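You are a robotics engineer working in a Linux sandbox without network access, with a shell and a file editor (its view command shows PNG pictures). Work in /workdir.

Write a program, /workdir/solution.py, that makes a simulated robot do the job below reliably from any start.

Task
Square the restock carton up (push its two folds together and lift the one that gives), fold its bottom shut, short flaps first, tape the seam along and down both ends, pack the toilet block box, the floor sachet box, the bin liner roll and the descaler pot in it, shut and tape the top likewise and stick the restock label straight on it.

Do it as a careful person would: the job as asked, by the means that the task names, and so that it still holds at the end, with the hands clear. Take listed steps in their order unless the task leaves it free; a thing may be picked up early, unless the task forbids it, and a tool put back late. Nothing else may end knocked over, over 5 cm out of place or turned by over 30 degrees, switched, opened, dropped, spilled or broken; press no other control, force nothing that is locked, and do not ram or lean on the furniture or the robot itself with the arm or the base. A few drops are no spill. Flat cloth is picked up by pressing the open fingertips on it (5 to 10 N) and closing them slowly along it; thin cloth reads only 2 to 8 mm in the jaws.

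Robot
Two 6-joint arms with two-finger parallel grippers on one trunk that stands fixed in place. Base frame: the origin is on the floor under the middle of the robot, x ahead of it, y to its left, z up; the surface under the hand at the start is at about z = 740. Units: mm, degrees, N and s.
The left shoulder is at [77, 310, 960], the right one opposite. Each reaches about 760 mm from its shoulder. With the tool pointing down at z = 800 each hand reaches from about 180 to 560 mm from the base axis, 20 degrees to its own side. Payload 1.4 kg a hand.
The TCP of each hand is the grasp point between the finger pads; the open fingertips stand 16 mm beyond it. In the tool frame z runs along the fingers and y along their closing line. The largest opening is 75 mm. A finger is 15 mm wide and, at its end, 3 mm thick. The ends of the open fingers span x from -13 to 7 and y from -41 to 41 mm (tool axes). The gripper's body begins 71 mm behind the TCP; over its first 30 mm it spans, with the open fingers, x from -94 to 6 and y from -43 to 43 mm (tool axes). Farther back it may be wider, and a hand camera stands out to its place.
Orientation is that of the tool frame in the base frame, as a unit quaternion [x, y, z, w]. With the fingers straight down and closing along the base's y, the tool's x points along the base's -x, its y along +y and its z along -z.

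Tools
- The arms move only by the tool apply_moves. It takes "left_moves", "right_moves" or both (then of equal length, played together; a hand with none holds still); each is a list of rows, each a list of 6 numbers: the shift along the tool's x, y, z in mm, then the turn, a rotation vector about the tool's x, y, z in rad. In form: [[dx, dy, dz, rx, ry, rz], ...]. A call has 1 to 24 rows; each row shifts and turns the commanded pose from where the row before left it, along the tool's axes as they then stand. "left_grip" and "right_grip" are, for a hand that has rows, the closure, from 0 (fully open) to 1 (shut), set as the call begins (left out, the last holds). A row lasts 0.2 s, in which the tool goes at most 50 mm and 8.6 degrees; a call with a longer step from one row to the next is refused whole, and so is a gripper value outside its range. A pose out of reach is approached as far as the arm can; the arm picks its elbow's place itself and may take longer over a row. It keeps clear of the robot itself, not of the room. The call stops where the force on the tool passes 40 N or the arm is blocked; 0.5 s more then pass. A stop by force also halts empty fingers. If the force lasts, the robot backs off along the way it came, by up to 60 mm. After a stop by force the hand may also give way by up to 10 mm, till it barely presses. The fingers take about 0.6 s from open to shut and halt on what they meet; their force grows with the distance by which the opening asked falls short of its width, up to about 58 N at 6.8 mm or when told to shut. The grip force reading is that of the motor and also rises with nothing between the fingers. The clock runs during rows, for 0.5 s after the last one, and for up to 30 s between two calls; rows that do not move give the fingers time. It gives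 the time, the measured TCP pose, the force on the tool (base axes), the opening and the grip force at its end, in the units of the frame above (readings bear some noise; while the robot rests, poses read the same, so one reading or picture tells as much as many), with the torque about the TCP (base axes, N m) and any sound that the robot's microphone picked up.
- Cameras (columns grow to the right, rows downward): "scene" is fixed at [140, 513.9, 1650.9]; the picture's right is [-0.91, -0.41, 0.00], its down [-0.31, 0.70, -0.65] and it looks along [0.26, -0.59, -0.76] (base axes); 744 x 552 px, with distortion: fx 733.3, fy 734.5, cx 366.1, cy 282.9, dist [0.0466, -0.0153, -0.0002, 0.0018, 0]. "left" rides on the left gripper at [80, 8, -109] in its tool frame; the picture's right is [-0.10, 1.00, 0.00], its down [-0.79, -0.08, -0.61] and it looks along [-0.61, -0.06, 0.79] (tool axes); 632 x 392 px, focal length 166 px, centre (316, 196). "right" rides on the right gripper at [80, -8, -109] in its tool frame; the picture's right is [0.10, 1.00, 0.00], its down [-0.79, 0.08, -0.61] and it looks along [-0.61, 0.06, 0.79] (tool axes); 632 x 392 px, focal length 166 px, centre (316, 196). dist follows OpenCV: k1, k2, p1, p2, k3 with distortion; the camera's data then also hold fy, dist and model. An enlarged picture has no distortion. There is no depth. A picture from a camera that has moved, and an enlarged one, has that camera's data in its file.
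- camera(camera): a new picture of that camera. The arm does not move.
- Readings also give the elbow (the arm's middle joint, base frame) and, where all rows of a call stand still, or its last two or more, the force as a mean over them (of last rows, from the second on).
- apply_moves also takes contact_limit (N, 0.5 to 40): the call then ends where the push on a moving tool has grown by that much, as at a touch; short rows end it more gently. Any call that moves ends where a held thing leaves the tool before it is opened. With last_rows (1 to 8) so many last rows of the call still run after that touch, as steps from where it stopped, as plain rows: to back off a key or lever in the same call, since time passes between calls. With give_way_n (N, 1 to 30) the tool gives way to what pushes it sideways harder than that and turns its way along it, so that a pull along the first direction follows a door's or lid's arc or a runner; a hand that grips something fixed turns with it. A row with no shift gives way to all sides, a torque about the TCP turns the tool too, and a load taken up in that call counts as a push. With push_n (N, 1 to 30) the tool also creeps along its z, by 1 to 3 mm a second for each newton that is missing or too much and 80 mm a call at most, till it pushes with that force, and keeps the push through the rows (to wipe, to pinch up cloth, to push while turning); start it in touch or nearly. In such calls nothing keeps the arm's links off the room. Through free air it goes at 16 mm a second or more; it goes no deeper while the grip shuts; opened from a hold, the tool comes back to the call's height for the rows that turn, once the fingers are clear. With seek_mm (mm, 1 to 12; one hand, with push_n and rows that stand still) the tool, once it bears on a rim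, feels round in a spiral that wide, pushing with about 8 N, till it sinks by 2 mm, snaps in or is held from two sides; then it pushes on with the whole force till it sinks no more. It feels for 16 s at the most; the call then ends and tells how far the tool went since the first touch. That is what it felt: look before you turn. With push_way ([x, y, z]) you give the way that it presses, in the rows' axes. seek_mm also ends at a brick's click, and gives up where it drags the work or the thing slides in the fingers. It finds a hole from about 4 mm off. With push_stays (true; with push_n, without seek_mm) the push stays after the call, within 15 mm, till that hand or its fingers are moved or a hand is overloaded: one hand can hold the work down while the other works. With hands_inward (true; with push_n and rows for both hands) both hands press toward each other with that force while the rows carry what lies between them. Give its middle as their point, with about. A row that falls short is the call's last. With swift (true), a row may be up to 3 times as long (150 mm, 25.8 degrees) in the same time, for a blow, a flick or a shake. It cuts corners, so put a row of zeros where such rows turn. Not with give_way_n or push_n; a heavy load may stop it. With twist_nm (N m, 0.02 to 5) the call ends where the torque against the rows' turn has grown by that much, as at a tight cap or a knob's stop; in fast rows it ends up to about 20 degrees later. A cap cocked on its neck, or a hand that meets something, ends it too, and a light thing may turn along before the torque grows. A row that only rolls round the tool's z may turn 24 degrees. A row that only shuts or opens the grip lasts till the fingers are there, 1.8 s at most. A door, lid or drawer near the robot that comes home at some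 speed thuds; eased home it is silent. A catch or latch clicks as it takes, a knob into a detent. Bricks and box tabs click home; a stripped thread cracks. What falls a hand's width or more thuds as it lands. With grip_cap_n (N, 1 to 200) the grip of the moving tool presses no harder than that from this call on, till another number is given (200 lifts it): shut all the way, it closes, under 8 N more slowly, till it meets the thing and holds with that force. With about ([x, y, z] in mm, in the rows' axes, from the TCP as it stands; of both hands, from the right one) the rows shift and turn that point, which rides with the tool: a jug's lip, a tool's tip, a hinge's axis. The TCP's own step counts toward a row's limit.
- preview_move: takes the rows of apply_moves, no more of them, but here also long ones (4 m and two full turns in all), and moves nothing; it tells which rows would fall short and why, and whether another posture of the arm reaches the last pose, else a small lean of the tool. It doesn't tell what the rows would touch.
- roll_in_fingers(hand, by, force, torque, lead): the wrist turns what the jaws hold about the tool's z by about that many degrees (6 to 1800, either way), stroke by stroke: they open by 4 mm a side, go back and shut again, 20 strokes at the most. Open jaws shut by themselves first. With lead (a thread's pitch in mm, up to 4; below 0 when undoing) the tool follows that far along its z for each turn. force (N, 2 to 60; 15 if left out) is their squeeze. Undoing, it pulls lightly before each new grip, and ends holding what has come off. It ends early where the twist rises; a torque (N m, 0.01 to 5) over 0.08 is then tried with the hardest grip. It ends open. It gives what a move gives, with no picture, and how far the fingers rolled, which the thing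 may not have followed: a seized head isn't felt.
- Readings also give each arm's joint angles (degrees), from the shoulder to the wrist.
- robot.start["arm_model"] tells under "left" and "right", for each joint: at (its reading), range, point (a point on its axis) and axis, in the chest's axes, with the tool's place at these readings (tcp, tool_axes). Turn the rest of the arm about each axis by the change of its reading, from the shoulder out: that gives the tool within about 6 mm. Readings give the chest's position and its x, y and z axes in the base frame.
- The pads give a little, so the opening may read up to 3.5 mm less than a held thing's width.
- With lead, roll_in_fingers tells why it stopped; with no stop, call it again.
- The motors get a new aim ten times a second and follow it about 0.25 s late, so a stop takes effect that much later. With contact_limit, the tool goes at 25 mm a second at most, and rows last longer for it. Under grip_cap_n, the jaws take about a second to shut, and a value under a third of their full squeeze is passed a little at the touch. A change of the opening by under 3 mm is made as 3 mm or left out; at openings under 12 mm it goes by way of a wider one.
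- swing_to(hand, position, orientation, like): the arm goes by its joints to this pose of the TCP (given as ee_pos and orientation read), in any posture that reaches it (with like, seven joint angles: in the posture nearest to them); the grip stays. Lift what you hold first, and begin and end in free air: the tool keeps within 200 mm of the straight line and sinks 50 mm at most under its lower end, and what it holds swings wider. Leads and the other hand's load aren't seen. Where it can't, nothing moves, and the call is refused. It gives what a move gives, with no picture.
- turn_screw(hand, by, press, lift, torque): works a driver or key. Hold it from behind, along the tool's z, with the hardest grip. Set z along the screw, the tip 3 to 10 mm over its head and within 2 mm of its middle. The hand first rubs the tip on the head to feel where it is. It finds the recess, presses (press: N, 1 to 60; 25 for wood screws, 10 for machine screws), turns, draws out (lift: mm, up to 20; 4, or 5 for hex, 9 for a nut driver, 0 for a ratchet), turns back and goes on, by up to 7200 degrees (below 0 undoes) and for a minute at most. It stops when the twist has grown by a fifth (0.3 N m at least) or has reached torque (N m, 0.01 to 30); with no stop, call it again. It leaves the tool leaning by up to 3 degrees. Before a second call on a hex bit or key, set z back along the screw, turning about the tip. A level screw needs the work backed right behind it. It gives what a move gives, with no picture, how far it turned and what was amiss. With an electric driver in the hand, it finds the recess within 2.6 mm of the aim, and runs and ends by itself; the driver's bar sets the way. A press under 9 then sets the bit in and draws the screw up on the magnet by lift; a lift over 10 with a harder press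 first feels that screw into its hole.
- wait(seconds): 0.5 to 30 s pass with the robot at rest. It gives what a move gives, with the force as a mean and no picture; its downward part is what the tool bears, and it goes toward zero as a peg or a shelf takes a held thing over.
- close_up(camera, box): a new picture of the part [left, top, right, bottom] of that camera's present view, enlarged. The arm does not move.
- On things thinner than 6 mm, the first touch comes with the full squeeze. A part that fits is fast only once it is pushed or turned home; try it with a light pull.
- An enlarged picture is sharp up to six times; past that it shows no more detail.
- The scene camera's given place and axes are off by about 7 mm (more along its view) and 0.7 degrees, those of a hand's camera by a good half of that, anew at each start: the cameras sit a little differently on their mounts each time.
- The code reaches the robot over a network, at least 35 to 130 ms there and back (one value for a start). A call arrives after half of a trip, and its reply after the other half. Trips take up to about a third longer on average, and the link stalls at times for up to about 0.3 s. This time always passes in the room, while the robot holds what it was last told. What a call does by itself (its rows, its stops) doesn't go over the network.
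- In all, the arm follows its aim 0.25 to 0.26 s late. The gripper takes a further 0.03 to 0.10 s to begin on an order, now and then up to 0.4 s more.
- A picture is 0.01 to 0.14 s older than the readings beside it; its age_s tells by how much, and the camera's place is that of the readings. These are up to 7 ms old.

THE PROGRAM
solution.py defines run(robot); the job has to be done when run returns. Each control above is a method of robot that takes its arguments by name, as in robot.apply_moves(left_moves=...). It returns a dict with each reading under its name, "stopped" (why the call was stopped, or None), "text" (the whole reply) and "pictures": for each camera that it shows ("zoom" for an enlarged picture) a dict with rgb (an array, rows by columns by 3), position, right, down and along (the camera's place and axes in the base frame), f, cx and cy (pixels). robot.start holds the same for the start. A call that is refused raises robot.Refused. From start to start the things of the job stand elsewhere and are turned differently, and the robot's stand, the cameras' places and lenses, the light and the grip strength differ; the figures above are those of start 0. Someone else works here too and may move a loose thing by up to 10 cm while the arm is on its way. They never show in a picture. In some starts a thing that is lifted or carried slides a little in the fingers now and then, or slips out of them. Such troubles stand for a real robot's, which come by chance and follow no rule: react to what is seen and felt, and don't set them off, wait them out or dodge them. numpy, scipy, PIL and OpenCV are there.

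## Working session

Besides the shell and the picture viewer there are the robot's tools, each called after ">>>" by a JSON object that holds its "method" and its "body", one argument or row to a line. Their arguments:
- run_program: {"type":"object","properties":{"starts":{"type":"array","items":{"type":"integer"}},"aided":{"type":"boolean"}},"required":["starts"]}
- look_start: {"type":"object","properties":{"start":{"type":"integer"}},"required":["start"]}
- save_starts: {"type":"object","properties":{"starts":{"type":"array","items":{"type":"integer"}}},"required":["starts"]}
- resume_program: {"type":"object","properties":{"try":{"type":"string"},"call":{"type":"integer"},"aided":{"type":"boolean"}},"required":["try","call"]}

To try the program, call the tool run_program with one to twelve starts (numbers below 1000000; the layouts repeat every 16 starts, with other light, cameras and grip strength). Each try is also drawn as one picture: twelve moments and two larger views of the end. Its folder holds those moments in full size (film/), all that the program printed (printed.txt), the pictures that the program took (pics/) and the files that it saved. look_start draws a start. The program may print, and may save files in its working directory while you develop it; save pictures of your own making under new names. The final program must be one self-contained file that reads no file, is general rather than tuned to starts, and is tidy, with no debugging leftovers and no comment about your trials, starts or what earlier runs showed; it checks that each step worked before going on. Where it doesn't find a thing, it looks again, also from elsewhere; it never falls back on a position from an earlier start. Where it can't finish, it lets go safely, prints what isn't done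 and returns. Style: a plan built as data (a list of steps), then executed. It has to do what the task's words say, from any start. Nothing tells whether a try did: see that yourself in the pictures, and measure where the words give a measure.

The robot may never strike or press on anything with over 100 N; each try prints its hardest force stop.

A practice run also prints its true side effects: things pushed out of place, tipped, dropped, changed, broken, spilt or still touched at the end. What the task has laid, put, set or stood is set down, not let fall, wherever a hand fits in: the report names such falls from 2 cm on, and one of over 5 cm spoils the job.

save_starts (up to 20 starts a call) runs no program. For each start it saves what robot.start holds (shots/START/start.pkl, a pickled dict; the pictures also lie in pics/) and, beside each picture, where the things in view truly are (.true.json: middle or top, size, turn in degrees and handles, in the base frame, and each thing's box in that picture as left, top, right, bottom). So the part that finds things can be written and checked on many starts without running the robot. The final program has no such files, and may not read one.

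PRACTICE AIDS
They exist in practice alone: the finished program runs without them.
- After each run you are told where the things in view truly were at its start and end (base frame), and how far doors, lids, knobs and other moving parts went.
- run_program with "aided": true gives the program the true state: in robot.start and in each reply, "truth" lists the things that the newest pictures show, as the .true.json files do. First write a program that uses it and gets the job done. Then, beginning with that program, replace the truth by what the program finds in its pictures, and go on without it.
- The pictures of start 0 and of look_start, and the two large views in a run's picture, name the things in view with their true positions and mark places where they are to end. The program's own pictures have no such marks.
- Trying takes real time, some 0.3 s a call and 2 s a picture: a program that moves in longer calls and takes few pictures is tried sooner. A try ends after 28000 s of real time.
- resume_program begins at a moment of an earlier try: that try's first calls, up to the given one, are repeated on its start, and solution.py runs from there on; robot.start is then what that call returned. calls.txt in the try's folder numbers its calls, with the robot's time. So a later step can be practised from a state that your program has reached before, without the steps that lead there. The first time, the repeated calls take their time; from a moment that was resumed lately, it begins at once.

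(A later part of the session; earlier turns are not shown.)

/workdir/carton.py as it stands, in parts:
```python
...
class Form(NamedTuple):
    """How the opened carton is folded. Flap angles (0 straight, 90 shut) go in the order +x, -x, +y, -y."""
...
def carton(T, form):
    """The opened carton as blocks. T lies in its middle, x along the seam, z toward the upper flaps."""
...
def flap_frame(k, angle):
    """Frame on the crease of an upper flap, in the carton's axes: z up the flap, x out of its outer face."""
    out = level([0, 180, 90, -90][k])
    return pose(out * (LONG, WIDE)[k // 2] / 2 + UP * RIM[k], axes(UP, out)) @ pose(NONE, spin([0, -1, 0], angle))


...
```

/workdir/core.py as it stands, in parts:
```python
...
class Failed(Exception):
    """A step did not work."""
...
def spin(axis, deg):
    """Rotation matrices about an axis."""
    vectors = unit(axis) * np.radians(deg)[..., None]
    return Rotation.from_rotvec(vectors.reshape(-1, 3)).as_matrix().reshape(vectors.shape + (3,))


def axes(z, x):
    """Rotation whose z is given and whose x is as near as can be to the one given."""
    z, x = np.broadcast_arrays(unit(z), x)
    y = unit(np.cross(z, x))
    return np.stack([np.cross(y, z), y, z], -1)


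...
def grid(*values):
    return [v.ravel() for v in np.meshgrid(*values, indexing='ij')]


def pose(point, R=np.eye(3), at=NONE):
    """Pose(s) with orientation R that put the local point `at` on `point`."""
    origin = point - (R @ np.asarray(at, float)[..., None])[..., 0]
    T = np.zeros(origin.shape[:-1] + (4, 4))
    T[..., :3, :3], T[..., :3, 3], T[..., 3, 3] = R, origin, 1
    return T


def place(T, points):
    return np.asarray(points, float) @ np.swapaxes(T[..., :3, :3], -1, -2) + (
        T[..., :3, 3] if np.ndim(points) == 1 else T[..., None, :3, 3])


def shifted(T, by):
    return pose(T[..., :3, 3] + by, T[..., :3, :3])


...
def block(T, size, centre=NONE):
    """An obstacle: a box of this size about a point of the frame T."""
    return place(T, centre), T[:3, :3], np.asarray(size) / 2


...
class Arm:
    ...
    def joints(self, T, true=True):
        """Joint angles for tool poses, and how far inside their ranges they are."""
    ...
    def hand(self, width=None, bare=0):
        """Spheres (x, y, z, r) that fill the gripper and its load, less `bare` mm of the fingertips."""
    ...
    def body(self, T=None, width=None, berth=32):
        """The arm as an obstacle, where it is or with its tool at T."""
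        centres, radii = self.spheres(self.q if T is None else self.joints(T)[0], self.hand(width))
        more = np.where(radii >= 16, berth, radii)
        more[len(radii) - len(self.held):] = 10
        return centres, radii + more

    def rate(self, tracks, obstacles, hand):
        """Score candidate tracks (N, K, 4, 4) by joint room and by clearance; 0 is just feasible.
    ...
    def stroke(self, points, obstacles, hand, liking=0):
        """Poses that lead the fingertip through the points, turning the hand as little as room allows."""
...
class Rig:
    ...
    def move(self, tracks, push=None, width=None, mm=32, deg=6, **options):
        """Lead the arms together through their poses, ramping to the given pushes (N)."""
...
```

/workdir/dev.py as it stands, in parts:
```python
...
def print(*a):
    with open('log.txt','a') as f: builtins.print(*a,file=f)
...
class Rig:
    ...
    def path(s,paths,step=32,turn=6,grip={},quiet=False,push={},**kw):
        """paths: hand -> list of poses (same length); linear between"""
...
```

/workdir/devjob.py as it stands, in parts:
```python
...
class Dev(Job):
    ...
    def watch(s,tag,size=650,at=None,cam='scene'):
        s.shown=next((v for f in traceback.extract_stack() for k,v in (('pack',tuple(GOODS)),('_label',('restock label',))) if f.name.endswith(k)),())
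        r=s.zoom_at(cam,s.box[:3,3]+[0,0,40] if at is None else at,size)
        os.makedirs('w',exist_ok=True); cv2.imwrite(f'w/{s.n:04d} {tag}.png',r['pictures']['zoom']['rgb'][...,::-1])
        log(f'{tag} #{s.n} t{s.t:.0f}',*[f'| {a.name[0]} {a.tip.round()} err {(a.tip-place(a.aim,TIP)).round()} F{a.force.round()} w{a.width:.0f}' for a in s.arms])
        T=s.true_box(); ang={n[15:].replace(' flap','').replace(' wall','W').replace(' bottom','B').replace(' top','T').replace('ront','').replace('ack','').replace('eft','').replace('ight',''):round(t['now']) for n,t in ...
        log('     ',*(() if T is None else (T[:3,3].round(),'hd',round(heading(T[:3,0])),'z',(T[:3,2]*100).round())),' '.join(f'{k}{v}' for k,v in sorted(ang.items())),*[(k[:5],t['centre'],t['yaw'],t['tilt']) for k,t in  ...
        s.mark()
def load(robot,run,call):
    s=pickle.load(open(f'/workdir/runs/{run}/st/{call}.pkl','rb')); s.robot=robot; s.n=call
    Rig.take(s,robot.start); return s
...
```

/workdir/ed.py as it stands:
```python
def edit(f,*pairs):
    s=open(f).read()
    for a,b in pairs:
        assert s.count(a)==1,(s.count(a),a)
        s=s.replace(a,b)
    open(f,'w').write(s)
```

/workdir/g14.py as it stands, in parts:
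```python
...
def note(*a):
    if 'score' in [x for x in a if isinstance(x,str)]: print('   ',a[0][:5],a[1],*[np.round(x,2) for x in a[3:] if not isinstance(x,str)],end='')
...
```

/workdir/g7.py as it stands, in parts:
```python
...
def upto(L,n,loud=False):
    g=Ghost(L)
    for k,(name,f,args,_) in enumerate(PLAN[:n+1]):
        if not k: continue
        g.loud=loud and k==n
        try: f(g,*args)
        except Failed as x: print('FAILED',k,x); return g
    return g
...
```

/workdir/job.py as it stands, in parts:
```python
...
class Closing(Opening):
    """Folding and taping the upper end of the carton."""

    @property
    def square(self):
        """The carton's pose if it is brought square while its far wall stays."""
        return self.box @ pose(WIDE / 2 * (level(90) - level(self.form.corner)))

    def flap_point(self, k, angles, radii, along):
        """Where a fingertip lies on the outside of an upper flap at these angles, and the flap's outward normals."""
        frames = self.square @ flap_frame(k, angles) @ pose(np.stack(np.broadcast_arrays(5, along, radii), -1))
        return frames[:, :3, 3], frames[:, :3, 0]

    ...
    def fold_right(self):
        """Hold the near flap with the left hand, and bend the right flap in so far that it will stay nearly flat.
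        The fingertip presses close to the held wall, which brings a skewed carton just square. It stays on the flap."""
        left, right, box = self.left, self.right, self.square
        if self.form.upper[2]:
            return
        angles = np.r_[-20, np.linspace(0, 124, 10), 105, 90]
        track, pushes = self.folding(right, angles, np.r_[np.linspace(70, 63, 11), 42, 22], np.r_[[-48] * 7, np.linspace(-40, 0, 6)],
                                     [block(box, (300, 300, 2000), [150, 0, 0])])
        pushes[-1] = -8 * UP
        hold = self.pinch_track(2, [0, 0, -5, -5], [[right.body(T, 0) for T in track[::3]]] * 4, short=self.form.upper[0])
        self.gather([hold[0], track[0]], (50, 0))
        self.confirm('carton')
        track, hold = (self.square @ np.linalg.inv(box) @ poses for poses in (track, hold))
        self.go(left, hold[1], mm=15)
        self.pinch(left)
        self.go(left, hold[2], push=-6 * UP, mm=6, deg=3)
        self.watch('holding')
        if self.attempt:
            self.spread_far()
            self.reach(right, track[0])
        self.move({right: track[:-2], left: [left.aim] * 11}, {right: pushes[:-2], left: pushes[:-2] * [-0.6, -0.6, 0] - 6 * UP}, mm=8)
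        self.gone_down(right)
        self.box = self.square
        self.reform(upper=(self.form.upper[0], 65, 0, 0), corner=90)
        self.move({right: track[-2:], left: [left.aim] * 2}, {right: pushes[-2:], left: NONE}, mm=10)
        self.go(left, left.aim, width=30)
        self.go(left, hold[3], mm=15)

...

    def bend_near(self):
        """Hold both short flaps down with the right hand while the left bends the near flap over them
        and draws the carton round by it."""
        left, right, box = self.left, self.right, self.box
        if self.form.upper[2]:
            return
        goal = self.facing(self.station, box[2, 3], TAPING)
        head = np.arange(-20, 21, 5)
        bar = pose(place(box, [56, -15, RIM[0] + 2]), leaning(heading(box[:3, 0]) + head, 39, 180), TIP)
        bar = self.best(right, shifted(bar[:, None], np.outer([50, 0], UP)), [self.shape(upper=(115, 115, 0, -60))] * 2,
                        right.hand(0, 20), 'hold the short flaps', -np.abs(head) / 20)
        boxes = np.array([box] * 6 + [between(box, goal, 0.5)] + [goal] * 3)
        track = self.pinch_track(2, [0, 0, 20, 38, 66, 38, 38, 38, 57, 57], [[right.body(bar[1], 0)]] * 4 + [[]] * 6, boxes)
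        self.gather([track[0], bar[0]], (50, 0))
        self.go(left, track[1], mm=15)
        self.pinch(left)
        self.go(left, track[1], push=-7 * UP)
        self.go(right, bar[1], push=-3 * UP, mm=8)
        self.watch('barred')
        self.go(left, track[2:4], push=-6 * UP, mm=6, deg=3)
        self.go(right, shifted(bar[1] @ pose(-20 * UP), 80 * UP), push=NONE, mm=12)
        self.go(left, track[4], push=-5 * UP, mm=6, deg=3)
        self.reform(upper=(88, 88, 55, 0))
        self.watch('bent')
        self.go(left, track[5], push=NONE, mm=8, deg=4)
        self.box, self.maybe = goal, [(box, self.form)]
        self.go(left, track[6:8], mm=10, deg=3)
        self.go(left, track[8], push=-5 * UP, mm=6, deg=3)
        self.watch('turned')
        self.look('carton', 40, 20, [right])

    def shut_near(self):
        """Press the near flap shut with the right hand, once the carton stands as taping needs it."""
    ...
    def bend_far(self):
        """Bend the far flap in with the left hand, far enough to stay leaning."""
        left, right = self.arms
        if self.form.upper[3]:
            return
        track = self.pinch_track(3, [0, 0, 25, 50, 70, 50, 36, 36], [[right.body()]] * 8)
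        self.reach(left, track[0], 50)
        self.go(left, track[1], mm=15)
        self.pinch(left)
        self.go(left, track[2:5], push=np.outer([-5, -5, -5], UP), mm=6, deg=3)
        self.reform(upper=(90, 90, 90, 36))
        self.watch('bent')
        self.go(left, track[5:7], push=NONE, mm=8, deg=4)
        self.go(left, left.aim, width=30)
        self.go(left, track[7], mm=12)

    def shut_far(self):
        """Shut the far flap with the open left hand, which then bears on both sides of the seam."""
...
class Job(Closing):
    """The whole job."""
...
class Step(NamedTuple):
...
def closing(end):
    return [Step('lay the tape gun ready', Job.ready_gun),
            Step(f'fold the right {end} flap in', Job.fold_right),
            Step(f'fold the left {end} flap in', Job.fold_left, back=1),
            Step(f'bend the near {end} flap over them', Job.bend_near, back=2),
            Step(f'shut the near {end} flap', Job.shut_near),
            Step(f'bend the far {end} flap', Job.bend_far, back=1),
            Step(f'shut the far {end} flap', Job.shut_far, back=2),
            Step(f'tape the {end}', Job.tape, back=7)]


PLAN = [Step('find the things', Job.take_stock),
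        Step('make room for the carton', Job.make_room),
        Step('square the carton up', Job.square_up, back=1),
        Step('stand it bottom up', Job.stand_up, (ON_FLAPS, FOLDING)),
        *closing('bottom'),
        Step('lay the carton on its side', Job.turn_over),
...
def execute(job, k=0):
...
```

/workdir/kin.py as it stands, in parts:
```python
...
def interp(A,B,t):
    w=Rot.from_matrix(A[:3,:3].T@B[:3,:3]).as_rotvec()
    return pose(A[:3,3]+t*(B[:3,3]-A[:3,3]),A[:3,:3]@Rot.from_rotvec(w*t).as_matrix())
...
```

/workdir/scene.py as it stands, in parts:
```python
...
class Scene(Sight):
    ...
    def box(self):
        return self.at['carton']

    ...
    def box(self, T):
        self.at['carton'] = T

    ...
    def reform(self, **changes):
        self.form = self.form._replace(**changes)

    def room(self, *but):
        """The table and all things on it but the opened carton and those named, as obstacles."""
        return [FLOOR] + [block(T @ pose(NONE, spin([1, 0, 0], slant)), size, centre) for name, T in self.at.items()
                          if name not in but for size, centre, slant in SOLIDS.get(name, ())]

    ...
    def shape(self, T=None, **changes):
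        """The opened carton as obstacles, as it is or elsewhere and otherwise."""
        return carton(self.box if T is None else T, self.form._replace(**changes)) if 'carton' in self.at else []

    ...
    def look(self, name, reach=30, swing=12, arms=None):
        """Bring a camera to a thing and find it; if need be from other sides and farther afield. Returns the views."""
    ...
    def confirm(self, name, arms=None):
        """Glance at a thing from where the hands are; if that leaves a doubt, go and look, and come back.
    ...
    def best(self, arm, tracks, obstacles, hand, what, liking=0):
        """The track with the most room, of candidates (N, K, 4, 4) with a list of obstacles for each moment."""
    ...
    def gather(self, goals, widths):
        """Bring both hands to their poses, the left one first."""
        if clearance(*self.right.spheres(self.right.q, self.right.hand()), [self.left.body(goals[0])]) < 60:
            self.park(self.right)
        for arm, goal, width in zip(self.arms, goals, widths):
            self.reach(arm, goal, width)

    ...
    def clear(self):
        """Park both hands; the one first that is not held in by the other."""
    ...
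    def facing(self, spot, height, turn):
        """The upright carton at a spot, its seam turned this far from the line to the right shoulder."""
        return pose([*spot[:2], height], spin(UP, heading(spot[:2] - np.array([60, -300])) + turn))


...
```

```bash
cd /workdir; python3 - <<'E'
s=open('job.py').read()
a=s.index("    @property\n    def square(self):"); b=s.index("    def bend_near(self):")
new='''    def flap_point(self, k, angles, radii, along, face=1):
        """Where a fingertip lies on the outer (1) or inner (-1) face of an upper flap at these angles, and that face's normals."""
        frames = self.box @ flap_frame(k, angles) @ pose(np.stack(np.broadcast_arrays(5 * face, along, radii), -1))
        return frames[:, :3, 3], face * frames[:, :3, 0]

    def bears(self, arm, what):
        """Check that a hand which presses on the flaps has come down to the carton's top, and no farther."""
        self.note('bears', arm.name, place(np.linalg.inv(self.box), arm.tip) - TOP * UP)
        if not -22 < arm.tip[2] - self.box[2, 3] - TOP < 22:
            raise Failed(f'{what} not lie flat')

    def pinch_track(self, k, angles, others, boxes=None):
        """Poses in which the left hand holds the end of a long flap at these angles; first and last stand back."""
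        side, boxes = 1 if k == 2 else -1, np.array([self.box] * len(angles)) if boxes is None else boxes
        skew, flip = grid(np.arange(30, 91, 10), [1, -1])
        jaws = pose([0, -100 * side, 64], spin([side, 0, 0], skew) @ axes(-UP, flip[:, None] * [0, 1, 0]))
        tracks = boxes @ flap_frame(k, np.array(angles)) @ jaws[:, None]
        tracks[:, [0, -1]] = tracks[:, [0, -1]] @ pose(-60 * UP)
        shapes = [self.shape(T, upper=(90, 90, *self.form.upper[2:])) for T in boxes]
        shapes = [shape[:3 * k + 1] + shape[3 * k + 2:] + more for shape, more in zip(shapes, others)]
        return self.best(self.left, tracks, shapes, self.left.hand(24, 20), 'hold a long flap')

    def opposed(self, points, shapes, what):
        """Tracks that lead the two fingertips through their points, each hand on its own side of the carton."""
        others, tracks = [block(self.box, (300, 300, 2000), [-170, 0, 0])] * len(shapes), {}
        for arm in self.arms:
            tracks[arm] = self.stroke(arm, points[arm], [shape + [other] for shape, other in zip(shapes, others)], arm.hand(0, 30), what)
            others = [arm.body(T, 0, 40) for T in tracks[arm]]
        return tracks

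    def press_flaps(self, tracks, pushes):
        """Bring both hands to the start of their tracks, see that the carton is still there, and follow the tracks."""
        self.gather([track[0] for track in tracks.values()], (0, 0))
        moved = self.confirm('carton')
        self.move({arm: moved @ track for arm, track in tracks.items()}, pushes, mm=8)

    def spread(self, most=48):
        """Bend the long flaps outward from within, both at once, so that the short ones pass between them."""
        if self.form.upper[0] > 30:
            return
        angles, lean = np.r_[20, 20, 3, np.linspace(-12, -most, 4)], self.form.upper
        points, pushes = {}, {}
        for k, arm in zip((2, 3), self.arms):
            points[arm], normals = self.flap_point(k, angles, np.r_[120, [64] * 6], -WIDE / 2 * cos(self.form.corner), -1)
            pushes[arm] = -normals * np.interp(-angles, [0, 15], [0, 6])[:, None]
        tracks = self.opposed(points, [self.shape(upper=(*lean[:2], *[min(a, 0) - 5] * 2)) for a in angles], 'spread the long flaps')
        self.press_flaps(tracks, pushes)
        self.watch('spread')
        self.move({arm: [track[3], shifted(track[3], 45 * UP)] for arm, track in tracks.items()}, dict.fromkeys(self.arms, np.zeros((2, 3))), mm=14)
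        self.reform(upper=(*lean[:2], -15, -15))
        self.watch('free')

    def fold_short(self):
        """Bend both short flaps in at once, so far that they spring back to lie nearly flat."""
        left, right = self.arms
        if self.form.upper[2] > 0:
            return
        angles, points, pushes = np.r_[-15, np.linspace(0, 124, 10)], {}, {}
        for k, arm in enumerate(self.arms):
            points[arm], normals = self.flap_point(k, angles, np.interp(angles, [0, 90], [70, 64]), 0)
            pushes[arm] = -normals * np.interp(angles, [0, 15, 60, 100], [0, 3.5, 7, 5])[:, None]
        shapes = [self.shape(upper=(max(a, 0) + 10, max(a, 0) + 10, 0, 0), corner=90) for a in angles]
        self.press_flaps(self.opposed(points, shapes, 'fold a short flap'), pushes)
        self.watch('short in')
        tips = place(np.linalg.inv(self.box), [left.tip, right.tip])
        self.move({arm: shifted(arm.aim, 75 * UP + 10 * arm.side * self.box[:3, 0]) for arm in self.arms}, dict.fromkeys(self.arms, NONE), mm=15)
        self.reform(upper=(65, 65, *self.form.upper[2:]), corner=90)
        self.watch('free')
        self.note('short flaps', tips.ravel())
        if tips[:, 2].max() > TOP or tips[0, 0] - tips[1, 0] > 190:
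            raise Failed('a short flap has not gone down')
        self.look('carton')

'''
s=s[:a]+new+s[b:]
open('job.py','w').write(s)
from ed import edit
edit('job.py',("""            Step(f'fold the right {end} flap in', Job.fold_right),
            Step(f'fold the left {end} flap in', Job.fold_left, back=1),
            Step(f'bend the near {end} flap over them', Job.bend_near, back=2),""","""            Step(f'spread the long {end} flaps', Job.spread),
            Step(f'fold the short {end} flaps in', Job.fold_short, back=1),
            Step(f'bend the near {end} flap over them', Job.bend_near, back=1),"""),
("""        if self.form.upper[2]:
            return
        goal = self.facing(self.station, box[2, 3], TAPING)""","""        if self.form.upper[2] > 0:
            return
        goal = self.facing(self.station, box[2, 3], TAPING)"""),
("self.pinch_track(2, [0, 0, 20, 38, 66, 38, 38, 38, 57, 57],","self.pinch_track(2, [lean, lean, 20, 38, 66, 38, 38, 38, 57, 57],"),
("        head = np.arange(-20, 21, 5)\n","        head, lean = np.arange(-20, 21, 5), self.form.upper[2]\n"),
("self.reform(upper=(88, 88, 55, 0))","self.reform(upper=(88, 88, 55, self.form.upper[3]))"),
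("""        if self.form.upper[3]:
            return
        track = self.pinch_track(3, [0, 0, 25,""","""        lean = self.form.upper[3]
        if lean > 0:
            return
        track = self.pinch_track(3, [lean, lean, 25,"""))
E
cat > g11.py <<'E'
from g7 import *
import time
for L in map(int,sys.argv[1:]):
    g=upto(L,4); g.loud=True; t=time.time()
    for z in (ON_FLAPS,UPRIGHT):
      g.box=g.facing(g.station,z,FOLDING if z==ON_FLAPS else PACKING); g.form=Form(corner=80 if z==ON_FLAPS else 90); g.attempt=0
      try:
        g.spread(); g.fold_short(); g.bend_near(); g.shut_near(); g.bend_far(); g.shut_far()
      except Failed as x: print('FAILED',x)
      g.clear()
    print(L,g.station,round(time.time()-t,1))
E
python3 g11.py 0 5 | grep -v -e bears -e "off goal" -e "short flaps \["
```

```text
   spread the long flaps left score 1.1397851454609007 z [-0.1 -0.9 -0.5] [-0.1 -0.9 -0.5]
   spread the long flaps right score 0.9095968030409167 z [ 0.1  0.9 -0.3] [ 0.1  0.9 -0.5]
   fold a short flap left score 0.9943316777547201 z [ 0.3 -0.5 -0.8] [ 0.3 -0.5 -0.8]
   fold a short flap right score 0.8055642445882162 z [ 0.3  0.5 -0.8] [ 0.3  0.5 -0.8]
   hold the short flaps right score 1.2310358420321346 room 18.0 z [-0.1  0.6 -0.8]
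   hold a long flap left score 0.677032470703125 room 15.0 z [ 0.2 -0.9 -0.3]
   fold a long flap right score 1.8576100667317708 z [ 0.4  0.  -0.9] [ 0.4  0.  -0.9]
   hold a long flap left score 0.27756698926289874 room 39.0 z [ 0.5 -0.7 -0.5]
   hold the flaps left score 1.1782976786295574 room 27.0 z [ 0.4 -0.3 -0.9]
   spread the long flaps left score 1.3249271362173198 z [-0.1 -0.7 -0.7] [-0.2 -0.7 -0.7]
   spread the long flaps right score -0.5463350613911947 z [ 0.1  0.9 -0.3] [ 0.3  0.7 -0.7]
FAILED the right hand cannot reach to spread the long flaps
0 [ 440. -130.] 4.4
   spread the long flaps left score 1.1397851454609007 z [-0.1 -0.9 -0.5] [-0.1 -0.9 -0.5]
   spread the long flaps right score 0.9095968030409167 z [ 0.1  0.9 -0.3] [ 0.1  0.9 -0.5]
   fold a short flap left score 0.9943316777547201 z [ 0.3 -0.5 -0.8] [ 0.3 -0.5 -0.8]
   fold a short flap right score 0.8055642445882162 z [ 0.3  0.5 -0.8] [ 0.3  0.5 -0.8]
   hold the short flaps right score 1.2310358420321346 room 18.0 z [-0.1  0.6 -0.8]
   hold a long flap left score 0.677032470703125 room 15.0 z [ 0.2 -0.9 -0.3]
   fold a long flap right score 1.8576100667317708 z [ 0.4  0.  -0.9] [ 0.4  0.  -0.9]
   hold a long flap left score 0.27756698926289874 room 39.0 z [ 0.5 -0.7 -0.5]
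   hold the flaps left score 1.1782976786295574 room 27.0 z [ 0.4 -0.3 -0.9]
   spread the long flaps left score 1.3249271362173198 z [-0.1 -0.7 -0.7] [-0.2 -0.7 -0.7]
   spread the long flaps right score -0.5463350613911947 z [ 0.1  0.9 -0.3] [ 0.3  0.7 -0.7]
FAILED the right hand cannot reach to spread the long flaps
5 [ 440. -130.] 4.6
```

```bash
cd /workdir; cat > g13.py <<'E'
from g7 import *
g=upto(0,4)
for z in (ON_FLAPS,UPRIGHT):
  for st in ([440,-130],[420,-130],[470,-130],[445,-160],[445,-100]):
    g.box=g.facing(np.array(st),z,FOLDING if z==ON_FLAPS else PACKING); g.form=Form(corner=90)
    for ks in ((2,3),(3,2)):
      angles=np.r_[15,15,3,np.linspace(-12,-48,4)]
      shapes=[g.shape(upper=(0,0,*[min(a,0)-5]*2)) for a in angles]
      out=[]
      for first in (0,1):
        arms=g.arms[::-1] if first else g.arms
        others=[block(g.box,(300,300,2000),[-170*arms[0].side,0,0])]*7; sc=[]
        for arm in arms:
            k=ks[g.arms.index(arm)]
            pts,_=g.flap_point(k,angles,np.r_[110,[66]*6],0,-1)
            obs=[[*TRUNK,*g.room(*GOODS),*s,o] for s,o in zip(shapes,others)]
            tr,score=arm.stroke(pts,obs,arm.hand(0,30))
            each=[arm.rate(T[None,None],[o],arm.hand(0,30))[0] for T,o in zip(tr,obs)]
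            sc.append((arm.name[0],round(score,2),int(np.argmin(each)),int(arm.joints(tr)[1].min())))
            others=[arm.body(T,0,40) for T in tr]
        out.append(sc)
      print(z,st,ks,out)
E
python3 g13.py | sed 's/np.float64//g'
```

```text
876.0 [440, -130] (2, 3) [[('l', (1.01), 2, 21), ('r', (-0.59), 1, 16)], [('r', (0.85), 2, 18), ('l', (0.6), 2, 14)]]
876.0 [440, -130] (3, 2) [[('l', (1.35), 2, 25), ('r', (-1.42), 0, 3)], [('r', (0.64), 2, 9), ('l', (0.37), 2, 22)]]
876.0 [420, -130] (2, 3) [[('l', (1.08), 2, 16), ('r', (0.02), 2, 16)], [('r', (0.86), 2, 24), ('l', (0.64), 2, 17)]]
876.0 [420, -130] (3, 2) [[('l', (1.31), 2, 26), ('r', (-1.34), 0, 0)], [('r', (0.64), 2, 11), ('l', (0.52), 2, 22)]]
876.0 [470, -130] (2, 3) [[('l', (0.87), 2, 13), ('r', (0.41), 3, 6)], [('r', (0.92), 2, 22), ('l', (0.05), 1, 40)]]
876.0 [470, -130] (3, 2) [[('l', (1.41), 0, 24), ('r', (-1.91), 0, 10)], [('r', (0.49), 2, 14), ('l', (0.43), 2, 8)]]
876.0 [445, -160] (2, 3) [[('l', (0.8), 2, 15), ('r', (0.38), 2, 27)], [('r', (0.9), 2, 17), ('l', (0.35), 2, 33)]]
876.0 [445, -160] (3, 2) [[('l', (0.91), 2, 19), ('r', (0.28), 1, 12)], [('r', (0.54), 2, 15), ('l', (0.36), 3, 9)]]
876.0 [445, -100] (2, 3) [[('l', (1.05), 2, 24), ('r', (-0.39), 1, 10)], [('r', (0.9), 2, 25), ('l', (0.45), 2, 19)]]
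876.0 [445, -100] (3, 2) [[('l', (1.15), 2, 35), ('r', (-0.65), 1, 6)], [('r', (0.57), 2, 11), ('l', (0.35), 2, 8)]]
793.0 [440, -130] (2, 3) [[('l', (1.43), 2, 23), ('r', (-0.45), 2, 7)], [('r', (0.86), 2, 18), ('l', (0.67), 2, 15)]]
793.0 [440, -130] (3, 2) [[('l', (1.28), 2, 25), ('r', (-1.0), 0, -5)], [('r', (0.79), 2, 19), ('l', (0.34), 1, 15)]]
793.0 [420, -130] (2, 3) [[('l', (1.31), 0, 19), ('r', (-0.12), 1, 7)], [('r', (0.86), 2, 28), ('l', (0.59), 1, 17)]]
793.0 [420, -130] (3, 2) [[('l', (1.16), 2, 37), ('r', (-0.52), 1, 2)], [('r', (0.9), 2, 13), ('l', (0.24), 2, 10)]]
793.0 [470, -130] (2, 3) [[('l', (0.94), 2, 25), ('r', (-1.25), 1, 16)], [('r', (0.86), 2, 27), ('l', (0.62), 2, 11)]]
793.0 [470, -130] (3, 2) [[('l', (1.34), 2, 24), ('r', (-1.6), 0, 8)], [('r', (0.82), 2, 16), ('l', (0.32), 1, 19)]]
793.0 [445, -160] (2, 3) [[('l', (1.13), 2, 16), ('r', (-0.51), 2, 16)], [('r', (0.8), 2, 16), ('l', (0.74), 2, 21)]]
793.0 [445, -160] (3, 2) [[('l', (1.33), 0, 26), ('r', (-1.0), 0, 0)], [('r', (0.88), 2, 18), ('l', (0.35), 2, 12)]]
793.0 [445, -100] (2, 3) [[('l', (1.55), 2, 27), ('r', (-0.3), 2, 0)], [('r', (0.98), 2, 25), ('l', (0.42), 1, 38)]]
793.0 [445, -100] (3, 2) [[('l', (1.08), 2, 35), ('r', (-0.58), 1, 6)], [('r', (0.72), 2, 19), ('l', (0.42), 1, 14)]]
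```

```bash
cd /workdir; python3 - <<'E'
from ed import edit
edit('job.py',("""        others, tracks = [block(self.box, (300, 300, 2000), [-170, 0, 0])] * len(shapes), {}
        for arm in self.arms:
            tracks[arm] = self.stroke(arm, points[arm], [shape + [other] for shape, other in zip(shapes, others)], arm.hand(0, 30), what)
            others = [arm.body(T, 0, 40) for T in tracks[arm]]
        return tracks
""","""        room, plans = [[*TRUNK, *self.room(), *shape] for shape in shapes], []
        for order in (self.arms, self.arms[::-1]):
            others, tracks, scores = [block(self.box, (300, 300, 2000), [-160 * order[0].side, 0, 0])] * len(room), {}, []
            for arm in order:
                tracks[arm], score = arm.stroke(points[arm], [near + [other] for near, other in zip(room, others)], arm.hand(0, 30))
                others = [arm.body(T, 0, 40) for T in tracks[arm]]
                scores.append(score)
            plans.append((min(scores), {arm: tracks[arm] for arm in self.arms}))
        score, tracks = max(plans, key=lambda plan: plan[0])
        self.note(what, 'both', 'score', score, *[track[k, :3, 2].round(1) for track in tracks.values() for k in (0, -1)])
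        if score <= 0:
            raise Failed(f'the hands cannot reach to {what}')
        return tracks
"""),("angles, lean = np.r_[20, 20, 3, np.linspace(-12, -most, 4)], self.form.upper","angles, lean = np.r_[16, 16, 3, np.linspace(-12, -most, 4)], self.form.upper"),
("np.r_[120, [64] * 6]","np.r_[115, [65] * 6]"),("'fold a short flap'), pushes","'fold the short flaps'), pushes"))
E
python3 g11.py 0 5 | grep -v -e bears -e "off goal" -e "short flaps \[" | cut -c1-170
cat > solution.py <<'E'
import os,sys; os.environ['OMP_NUM_THREADS']=os.environ['OPENBLAS_NUM_THREADS']='1'; sys.path.insert(0,'/workdir')
from devjob import *
cv2.setNumThreads(1)
@guard
def run(robot):
    j=load(robot,'064_start14',77); j.most=1; del PLAN[11:]; execute(j,5)
E
```

```text
   spread the long flaps both score 0.6432895660400391 [ 0.2 -0.7 -0.7] [-0.3 -0.8 -0.5] [ 0.1  0.9 -0.5] [ 0.1  0.9 -0.5]
   fold the short flaps both score 0.9231050809224447 [ 0.3 -0.5 -0.8] [ 0.5 -0.4 -0.8] [ 0.3  0.5 -0.8] [ 0.3  0.5 -0.8]
   hold the short flaps right score 1.2310358420321346 room 18.0 z [-0.1  0.6 -0.8]
   hold a long flap left score 0.677032470703125 room 15.0 z [ 0.2 -0.9 -0.3]
   fold a long flap right score 1.8576100667317708 z [ 0.4  0.  -0.9] [ 0.4  0.  -0.9]
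   hold a long flap left score 0.27756698926289874 room 39.0 z [ 0.5 -0.7 -0.5]
   hold the flaps left score 1.1782976786295574 room 27.0 z [ 0.4 -0.3 -0.9]
   spread the long flaps both score 0.6513093312581381 [-0.1 -0.9 -0.5] [-0.4 -0.6 -0.7] [ 0.3  0.5 -0.8] [ 0.3  0.7 -0.7]
   fold the short flaps both score 0.8025426864624023 [ 0.5 -0.4 -0.8] [ 0.5 -0.4 -0.8] [ 0.1  0.6 -0.8] [ 0.1  0.6 -0.8]
   hold the short flaps right score 1.5991497039794922 room 27.0 z [-0.1  0.6 -0.8]
   hold a long flap left score 0.31206512451171875 room 13.0 z [ 0.3 -0.9 -0.3]
   fold a long flap right score 2.0311381022135415 z [ 0.2  0.  -1. ] [ 0.2  0.  -1. ]
   hold a long flap left score 0.27756698926289874 room 24.0 z [ 0.5 -0.7 -0.5]
   hold the flaps left score 1.2015482584635417 room 46.0 z [ 0.4 -0.3 -0.9]
0 [ 440. -130.] 11.3
   spread the long flaps both score 0.6432895660400391 [ 0.2 -0.7 -0.7] [-0.3 -0.8 -0.5] [ 0.1  0.9 -0.5] [ 0.1  0.9 -0.5]
   fold the short flaps both score 0.9231050809224447 [ 0.3 -0.5 -0.8] [ 0.5 -0.4 -0.8] [ 0.3  0.5 -0.8] [ 0.3  0.5 -0.8]
   hold the short flaps right score 1.2310358420321346 room 18.0 z [-0.1  0.6 -0.8]
   hold a long flap left score 0.677032470703125 room 15.0 z [ 0.2 -0.9 -0.3]
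   fold a long flap right score 1.8576100667317708 z [ 0.4  0.  -0.9] [ 0.4  0.  -0.9]
   hold a long flap left score 0.27756698926289874 room 39.0 z [ 0.5 -0.7 -0.5]
   hold the flaps left score 1.1782976786295574 room 27.0 z [ 0.4 -0.3 -0.9]
   spread the long flaps both score 0.6513093312581381 [-0.1 -0.9 -0.5] [-0.4 -0.6 -0.7] [ 0.3  0.5 -0.8] [ 0.3  0.7 -0.7]
   fold the short flaps both score 0.8025426864624023 [ 0.5 -0.4 -0.8] [ 0.5 -0.4 -0.8] [ 0.1  0.6 -0.8] [ 0.1  0.6 -0.8]
   hold the short flaps right score 1.5991497039794922 room 27.0 z [-0.1  0.6 -0.8]
   hold a long flap left score 0.31206512451171875 room 13.0 z [ 0.3 -0.9 -0.3]
   fold a long flap right score 2.0311381022135415 z [ 0.2  0.  -1. ] [ 0.2  0.  -1. ]
   hold a long flap left score 0.27756698926289874 room 24.0 z [ 0.5 -0.7 -0.5]
   hold the flaps left score 1.2015482584635417 room 46.0 z [ 0.4 -0.3 -0.9]
5 [ 440. -130.] 11.0
```

>>> {"method": "resume_program", "body": {
  "try": "064_start14",
  "call": 77,
  "aided": true
}}

```text
start 14: the program ran to its end; ended at 269 s after 45 calls; force stops 0; side effects: none; picture: runs/065_start14/film.png
truly, at the start (base frame, mm): restock carton middle [373.0, -67.0, 742.0], turned -66.0 degrees; toilet block box middle [300.0, 134.0, 760.0], turned -165.0 degrees; restock carton inside top [332.0, -85.0, 828.0], turned -66.0 degrees; floor sachet box middle [419.0, 158.0, 758.0], turned -141.0 degrees; bin liner roll middle [518.0, 317.0, 758.0], turned 11.0 degrees; descaler pot middle [269.0, 247.0, 760.0], turned -105.0 degrees; restock label middle [583.0, 125.0, 815.0], turned -106.0 degrees; restock carton left bottom flap middle [277.0, -71.0, 749.0], turned to 0.0 degrees (shut 90.0, open 0.0); restock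 carton front bottom flap middle [287.0, -105.0, 742.0], turned to 0.0 degrees (shut 90.0, open 0.0); restock carton left wall middle [359.0, -35.0, 749.0], turned to 2.0 degrees (shut 90.0, open 0.0); restock carton left top flap middle [441.0, 2.0, 749.0], turned to 0.0 degrees (shut 90.0, open 0.0); restock carton front top flap middle [459.0, -29.0, 742.0], turned to 0.0 degrees (shut 90.0, open 0.0); restock carton back bottom flap middle [356.0, -260.0, 752.0], turned to 0.0 degrees (shut 90.0, open 0.0); restock carton back wall middle [442.0, -222.0, 752.0], turned to 178.0 degrees (shut 90.0, open 0.0); restock carton right bottom flap middle [374.0, -291.0, 745.0], turned to -0.0 degrees (shut 90.0, open 0.0); restock carton right wall middle [456.0, -254.0, 745.0], turned to 2.0 degrees (shut 90.0, open 0.0)
truly, at the end (base frame, mm): restock carton middle [363.0, -220.0, 876.0], turned -7.0 degrees; toilet block box middle [258.0, -322.0, 760.0], turned 99.0 degrees; restock carton inside top [374.0, -134.0, 921.0], turned -7.0 degrees; floor sachet box middle [493.0, 203.0, 758.0], turned 60.0 degrees; bin liner roll middle [518.0, 317.0, 758.0], turned 11.0 degrees; descaler pot middle [269.0, 247.0, 760.0], turned -105.0 degrees; restock label middle [583.0, 125.0, 815.0], turned -106.0 degrees; restock carton right bottom flap middle [516.0, -156.0, 966.0], turned to -0.3 degrees (shut 90.0, open 0.0); restock carton left bottom flap middle [273.0, -123.0, 966.0], turned to -1.4 degrees (shut 90.0, open 0.0); restock carton right wall middle [516.0, -156.0, 876.0], turned to 75.6 degrees (shut 90.0, open 0.0); restock carton front bottom flap middle [363.0, -221.0, 970.0], turned to -1.4 degrees (shut 90.0, open 0.0); restock carton back bottom flap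 middle [427.0, -60.0, 970.0], turned to 1.5 degrees (shut 90.0, open 0.0); restock carton left wall middle [274.0, -123.0, 876.0], turned to 75.6 degrees (shut 90.0, open 0.0); restock carton right top flap middle [516.0, -156.0, 787.0], turned to -0.0 degrees (shut 90.0, open 0.0); restock carton back wall middle [427.0, -59.0, 876.0], turned to 104.4 degrees (shut 90.0, open 0.0); carton leaflet middle [724.0, -260.0, 873.0], turned -88.0 degrees
truly, parts that move: restock carton left bottom flap turns from 90 (shut) to 0 (open) degrees: 0 at the start, -12.8 to 0.1 on the way, -1.4 at the end; restock carton front bottom flap turns from 90 (shut) to 0 (open) degrees: 0 at the start, -2.1 to 0.3 on the way, -1.4 at the end; restock carton left wall turns from 90 (shut) to 0 (open) degrees: 2 at the start, 2 to 135 on the way, 75.6 at the end; restock carton left top flap turns from 90 (shut) to 0 (open) degrees: 0 at the start, 0 to 0 on the way, -0 at the end; restock carton front top flap turns from 90 (shut) to 0 (open) degrees: 0 at the start, 0 to 1.4 on the way, 0.5 at the end; restock carton back bottom flap turns from 90 (shut) to 0 (open) degrees: 0 at the start, -3.2 to 1.8 on the way, 1.5 at the end; restock carton back wall turns from 90 (shut) to 0 (open) degrees: 178 at the start, 45 to 178 on the way, 104.4 at the end; restock carton right bottom flap turns from 90 (shut) to 0 (open) degrees: -0 at the start, -15.9 to -0 on the way, -0.3 at the end
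```

```bash
cd /workdir; cat runs/065_start14/log.txt | cut -c1-260; ls runs/065_start14/w; cat pic.py all.sh
```

```text
##### 5 spread the long bottom flaps t 163.6 call 77 cpu 1 real 357
   spread the long flaps both score 0.83 [ 0.2 -0.7 -0.7] [-0.3 -0.8 -0.5] [ 0.3  0.8 -0.5] [ 0.1  0.9 -0.5]
  see 7 carton 2 [ 434. -135.  876.] 97 [65. 45.] ERR [ 2. -3. -1.] 3.0
spread #84 t186 | l [ 299. -128.  963.] err [ -3.   1. -12.] F[ 9. -3.  3.] w0 | r [ 575. -143.  986.] err [10. -3. 12.] F[-12.   0.   5.] w0
      [ 429. -131.  876.] hd 135 z [  -3.   -0. -100.] bB-2 bW106 fB-2 fT0 lB-13 lT0 lW74 rB-11 rW74
free #86 t188 | l [ 339. -125. 1036.] err [ 1.  1. -1.] F[-0. -0. -0.] w0 | r [ 530. -140. 1035.] err [ 1. -2. -2.] F[ 4. -1. -1.] w0
      [ 426. -129.  876.] hd 133 z [   0.    0. -100.] bB-1 bW106 fB-1 lB-2 lT0 lW74 rB-2 rT0 rW74
##### 6 fold the short bottom flaps in t 188.3 call 86 cpu 5 real 414
   fold the short flaps both score 0.89 [ 0.3 -0.5 -0.8] [ 0.5 -0.4 -0.8] [ 0.3  0.5 -0.8] [ 0.3  0.5 -0.8]
  see 8 carton 2 [ 406. -145.  876.] 112 [77. 18.] ERR [-21. -16.  -0.] -20.4
  see 9 carton 2 [ 426. -136.  876.] 134 [77. 32.] ERR [ -1. -10.  -1.] 3.6
PRINT Could not fold the short bottom flaps in: the carton was not where it had been.
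!!!!! TROUBLE Failed('the carton was not where it had been') [726, 398, 369, 96]
trouble #94 t204 | l [ 366.  -11. 1036.] err [-1.  0. -0.] F[ 2. -0.  2.] w0 | r [ 450. -279.  988.] err [ 0. -2. -1.] F[1. 1. 1.] w0
      [ 426. -126.  877.] hd 131 z [   0.    3. -100.] bB-1 bW106 fB-1 fT1 lB-2 lW74 rB-2 rT0 rW74
  see 10 carton 1 [ 422. -133.  876.] 134 [67. 29.] ERR [-1. -5.  0.] 3.5
##### 5 spread the long bottom flaps t 224.3 call 104 cpu 14 real 506
   spread the long flaps both score 0.47 [ 0.2 -0.7 -0.7] [ 0.2 -0.7 -0.7] [ 0.1  0.9 -0.5] [ 0.1  0.9 -0.5]
  see 11 carton 2 [ 431. -140.  876.] 135 [49. 31.] ERR [  4. -11.  -0.] 7.2
spread #111 t245 | l [ 310. -213.  949.] err [-15.   5. -25.] F[1. 5. 5.] w0 | r [545. -62. 981.] err [ 8. -0.  7.] F[-10.  -3.   5.] w0
      [ 401. -140.  876.] hd 171 z [  -2.   -2. -100.] bB-3 bW106 fB-2 fT0 lB-8 lT0 lW74 rB-16 rW74
free #113 t248 | l [ 342. -184. 1033.] err [ 2.  0. -4.] F[-1.  1. -3.] w0 | r [ 502.  -83. 1036.] err [-1.  0. -0.] F[-10.  -1.  -4.] w0
      [ 393. -140.  876.] hd 167 z [  -2.   -2. -100.] bB-2 bW104 fB-2 fT0 lB-1 lT0 lW76 rB0 rW76
##### 6 fold the short bottom flaps in t 247.8 call 113 cpu 18 real 565
   fold the short flaps both score 0.66 [ 0.6 -0.2 -0.8] [ 0.6 -0.2 -0.8] [ 0.3  0.5 -0.8] [-0.1  0.6 -0.8]
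  see 12 carton 2 [ 435. -128.  876.] 152 [62. 14.] ERR [39. 11. -0.] -16.9
  see 13 carton 2 [ 398. -140.  876.] 173 [67. 41.] ERR [ 2. -3. -0.] 4.4
PRINT Could not fold the short bottom flaps in: the carton was not where it had been.
!!!!! TROUBLE Failed('the carton was not where it had been') [726, 398, 369, 96]
trouble #122 t266 | l [ 301.  -37. 1054.] err [-1.  0. -1.] F[ 1. -3.  0.] w0 | r [ 530. -241.  986.] err [-2. -1. -3.] F[ 0. -0.  1.] w0
      [ 396. -137.  876.] hd 168 z [   1.    3. -100.] bB2 bW104 fB-1 lB-1 lW76 rB0 rT0 rW76
n was not where it had been

During handling of the above exception, another exception occurred:

Traceback (most recent call last):
  File "/workdir/devjob.py", line 103, in run
    try: f(robot)
         ~^^^^^^^
  File "solution.py", line 6, in run
    j=load(robot,'064_start14',77); j.most=1; del PLAN[11:]; execute(j,5)
                                                             ~~~~~~~^^^^^
  File "/workdir/job.py", line 730, in execute
    job.trouble(trouble)
    ~~~~~~~~~~~^^^^^^^^^
  File "/workdir/devjob.py", line 23, in trouble
    if s.troubles>getattr(s,'most',6): raise SystemError('enough')
                                       ^^^^^^^^^^^^^^^^^^^^^^^^^^^
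SystemError: enough

0084 spread.png
0086 free.png
0094 trouble.png
0111 spread.png
0113 free.png
0122 trouble.png
"""pic.py START first last [cols scale]: montage of the watch pictures of the newest run"""
import sys,glob,os
from vis import *
d=sorted(glob.glob(f'/workdir/runs/*_start{sys.argv[1]}'))[-1]
a=sys.argv[2:]; fs=[f for f in sorted(glob.glob(d+'/w/*.png')) if int(a[0])<=int(os.path.basename(f)[:4])<=int(a[1])]
ims=[]
for f in fs:
    i=np.array(Image.open(f).convert('RGB')); cv2.putText(i,os.path.basename(f)[:-4].lstrip('0'),(5,35),0,1.2,(0,255,255),2); ims.append(i)
mont(ims,int(a[2]) if len(a)>2 else 4,'v/a.png',float(a[3]) if len(a)>3 else .5)
#!/bin/bash
# all.sh START first last : per-call readings of the newest run
d=$(ls -d /workdir/runs/*_start$1 | tail -1); awk -v a=$2 -v b=$3 '$1>=a && $1<=b' $d/all.txt | sed 's/\[ */[/g; s/\. /  /g; s/\.\]/]/g; s/  */ /g; s/-0\b/0/g'
```

```bash
cd /workdir; python3 pic.py 14 0 200 3 .6; ./all.sh 14 77 90
```

```text
78 169.1 | l [304 454 991] e[0 2 3] P[0 0 0] F[1 0 0] w0 q[-31 1 100 65 87 -10] | r [304 -452 990] e[0 0 2] P[0 0 0] F[5 -1 3] w44 q[-32 -3 103 66 87 -11]
79 174.8 | l [383 -119 1035] e[1 0 -1] P[0 0 0] F[-8 7 -6] w0 q[41 32 63 44 64 21] | r [304 -452 990] e[0 -1 2] P[0 0 0] F[3 -1 2] w44 q[-32 -3 103 66 87 -12]
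80 178.3 | l [383 -119 1036] e[1 0 0] P[0 0 0] F[-4 2 -2] w0 q[41 32 62 44 63 21] | r [486 -146 1036] e[2 -1 0] P[0 0 0] F[-1 -1 2] w0 q[5 14 89 40 39 -34]
83 185.9 | l [299 -128 963] e[-3 1 -12] P[-4 -1 -4] F[9 -3 3] w0 q[42 38 74 40 36 15] | r [575 -143 986] e[10 -3 12] P[4 1 -4] F[-12 0 5] w0 q[4 43 56 57 33 -66]
85 188.3 | l [339 -125 1036] e[1 1 -1] P[0 0 0] F[0 0 0] w0 q[38 44 49 59 34 14] | r [530 -140 1035] e[1 -2 -2] P[0 0 0] F[4 -1 -1] w0 q[5 23 78 42 39 -45]
87 194.4 | l [417 9 988] e[0 2 -1] P[0 0 0] F[4 -3 3] w0 q[32 22 80 46 74 1] | r [530 -140 1036] e[1 -1 -1] P[0 0 0] F[0 0 -1] w0 q[5 23 78 42 39 -46]
88 198.6 | l [417 9 988] e[0 2 -1] P[0 0 0] F[4 -4 1] w0 q[32 22 80 46 74 1] | r [451 -278 988] e[1 -2 -1] P[0 0 0] F[-1 1 1] w0 q[-6 15 87 62 58 -49]
```

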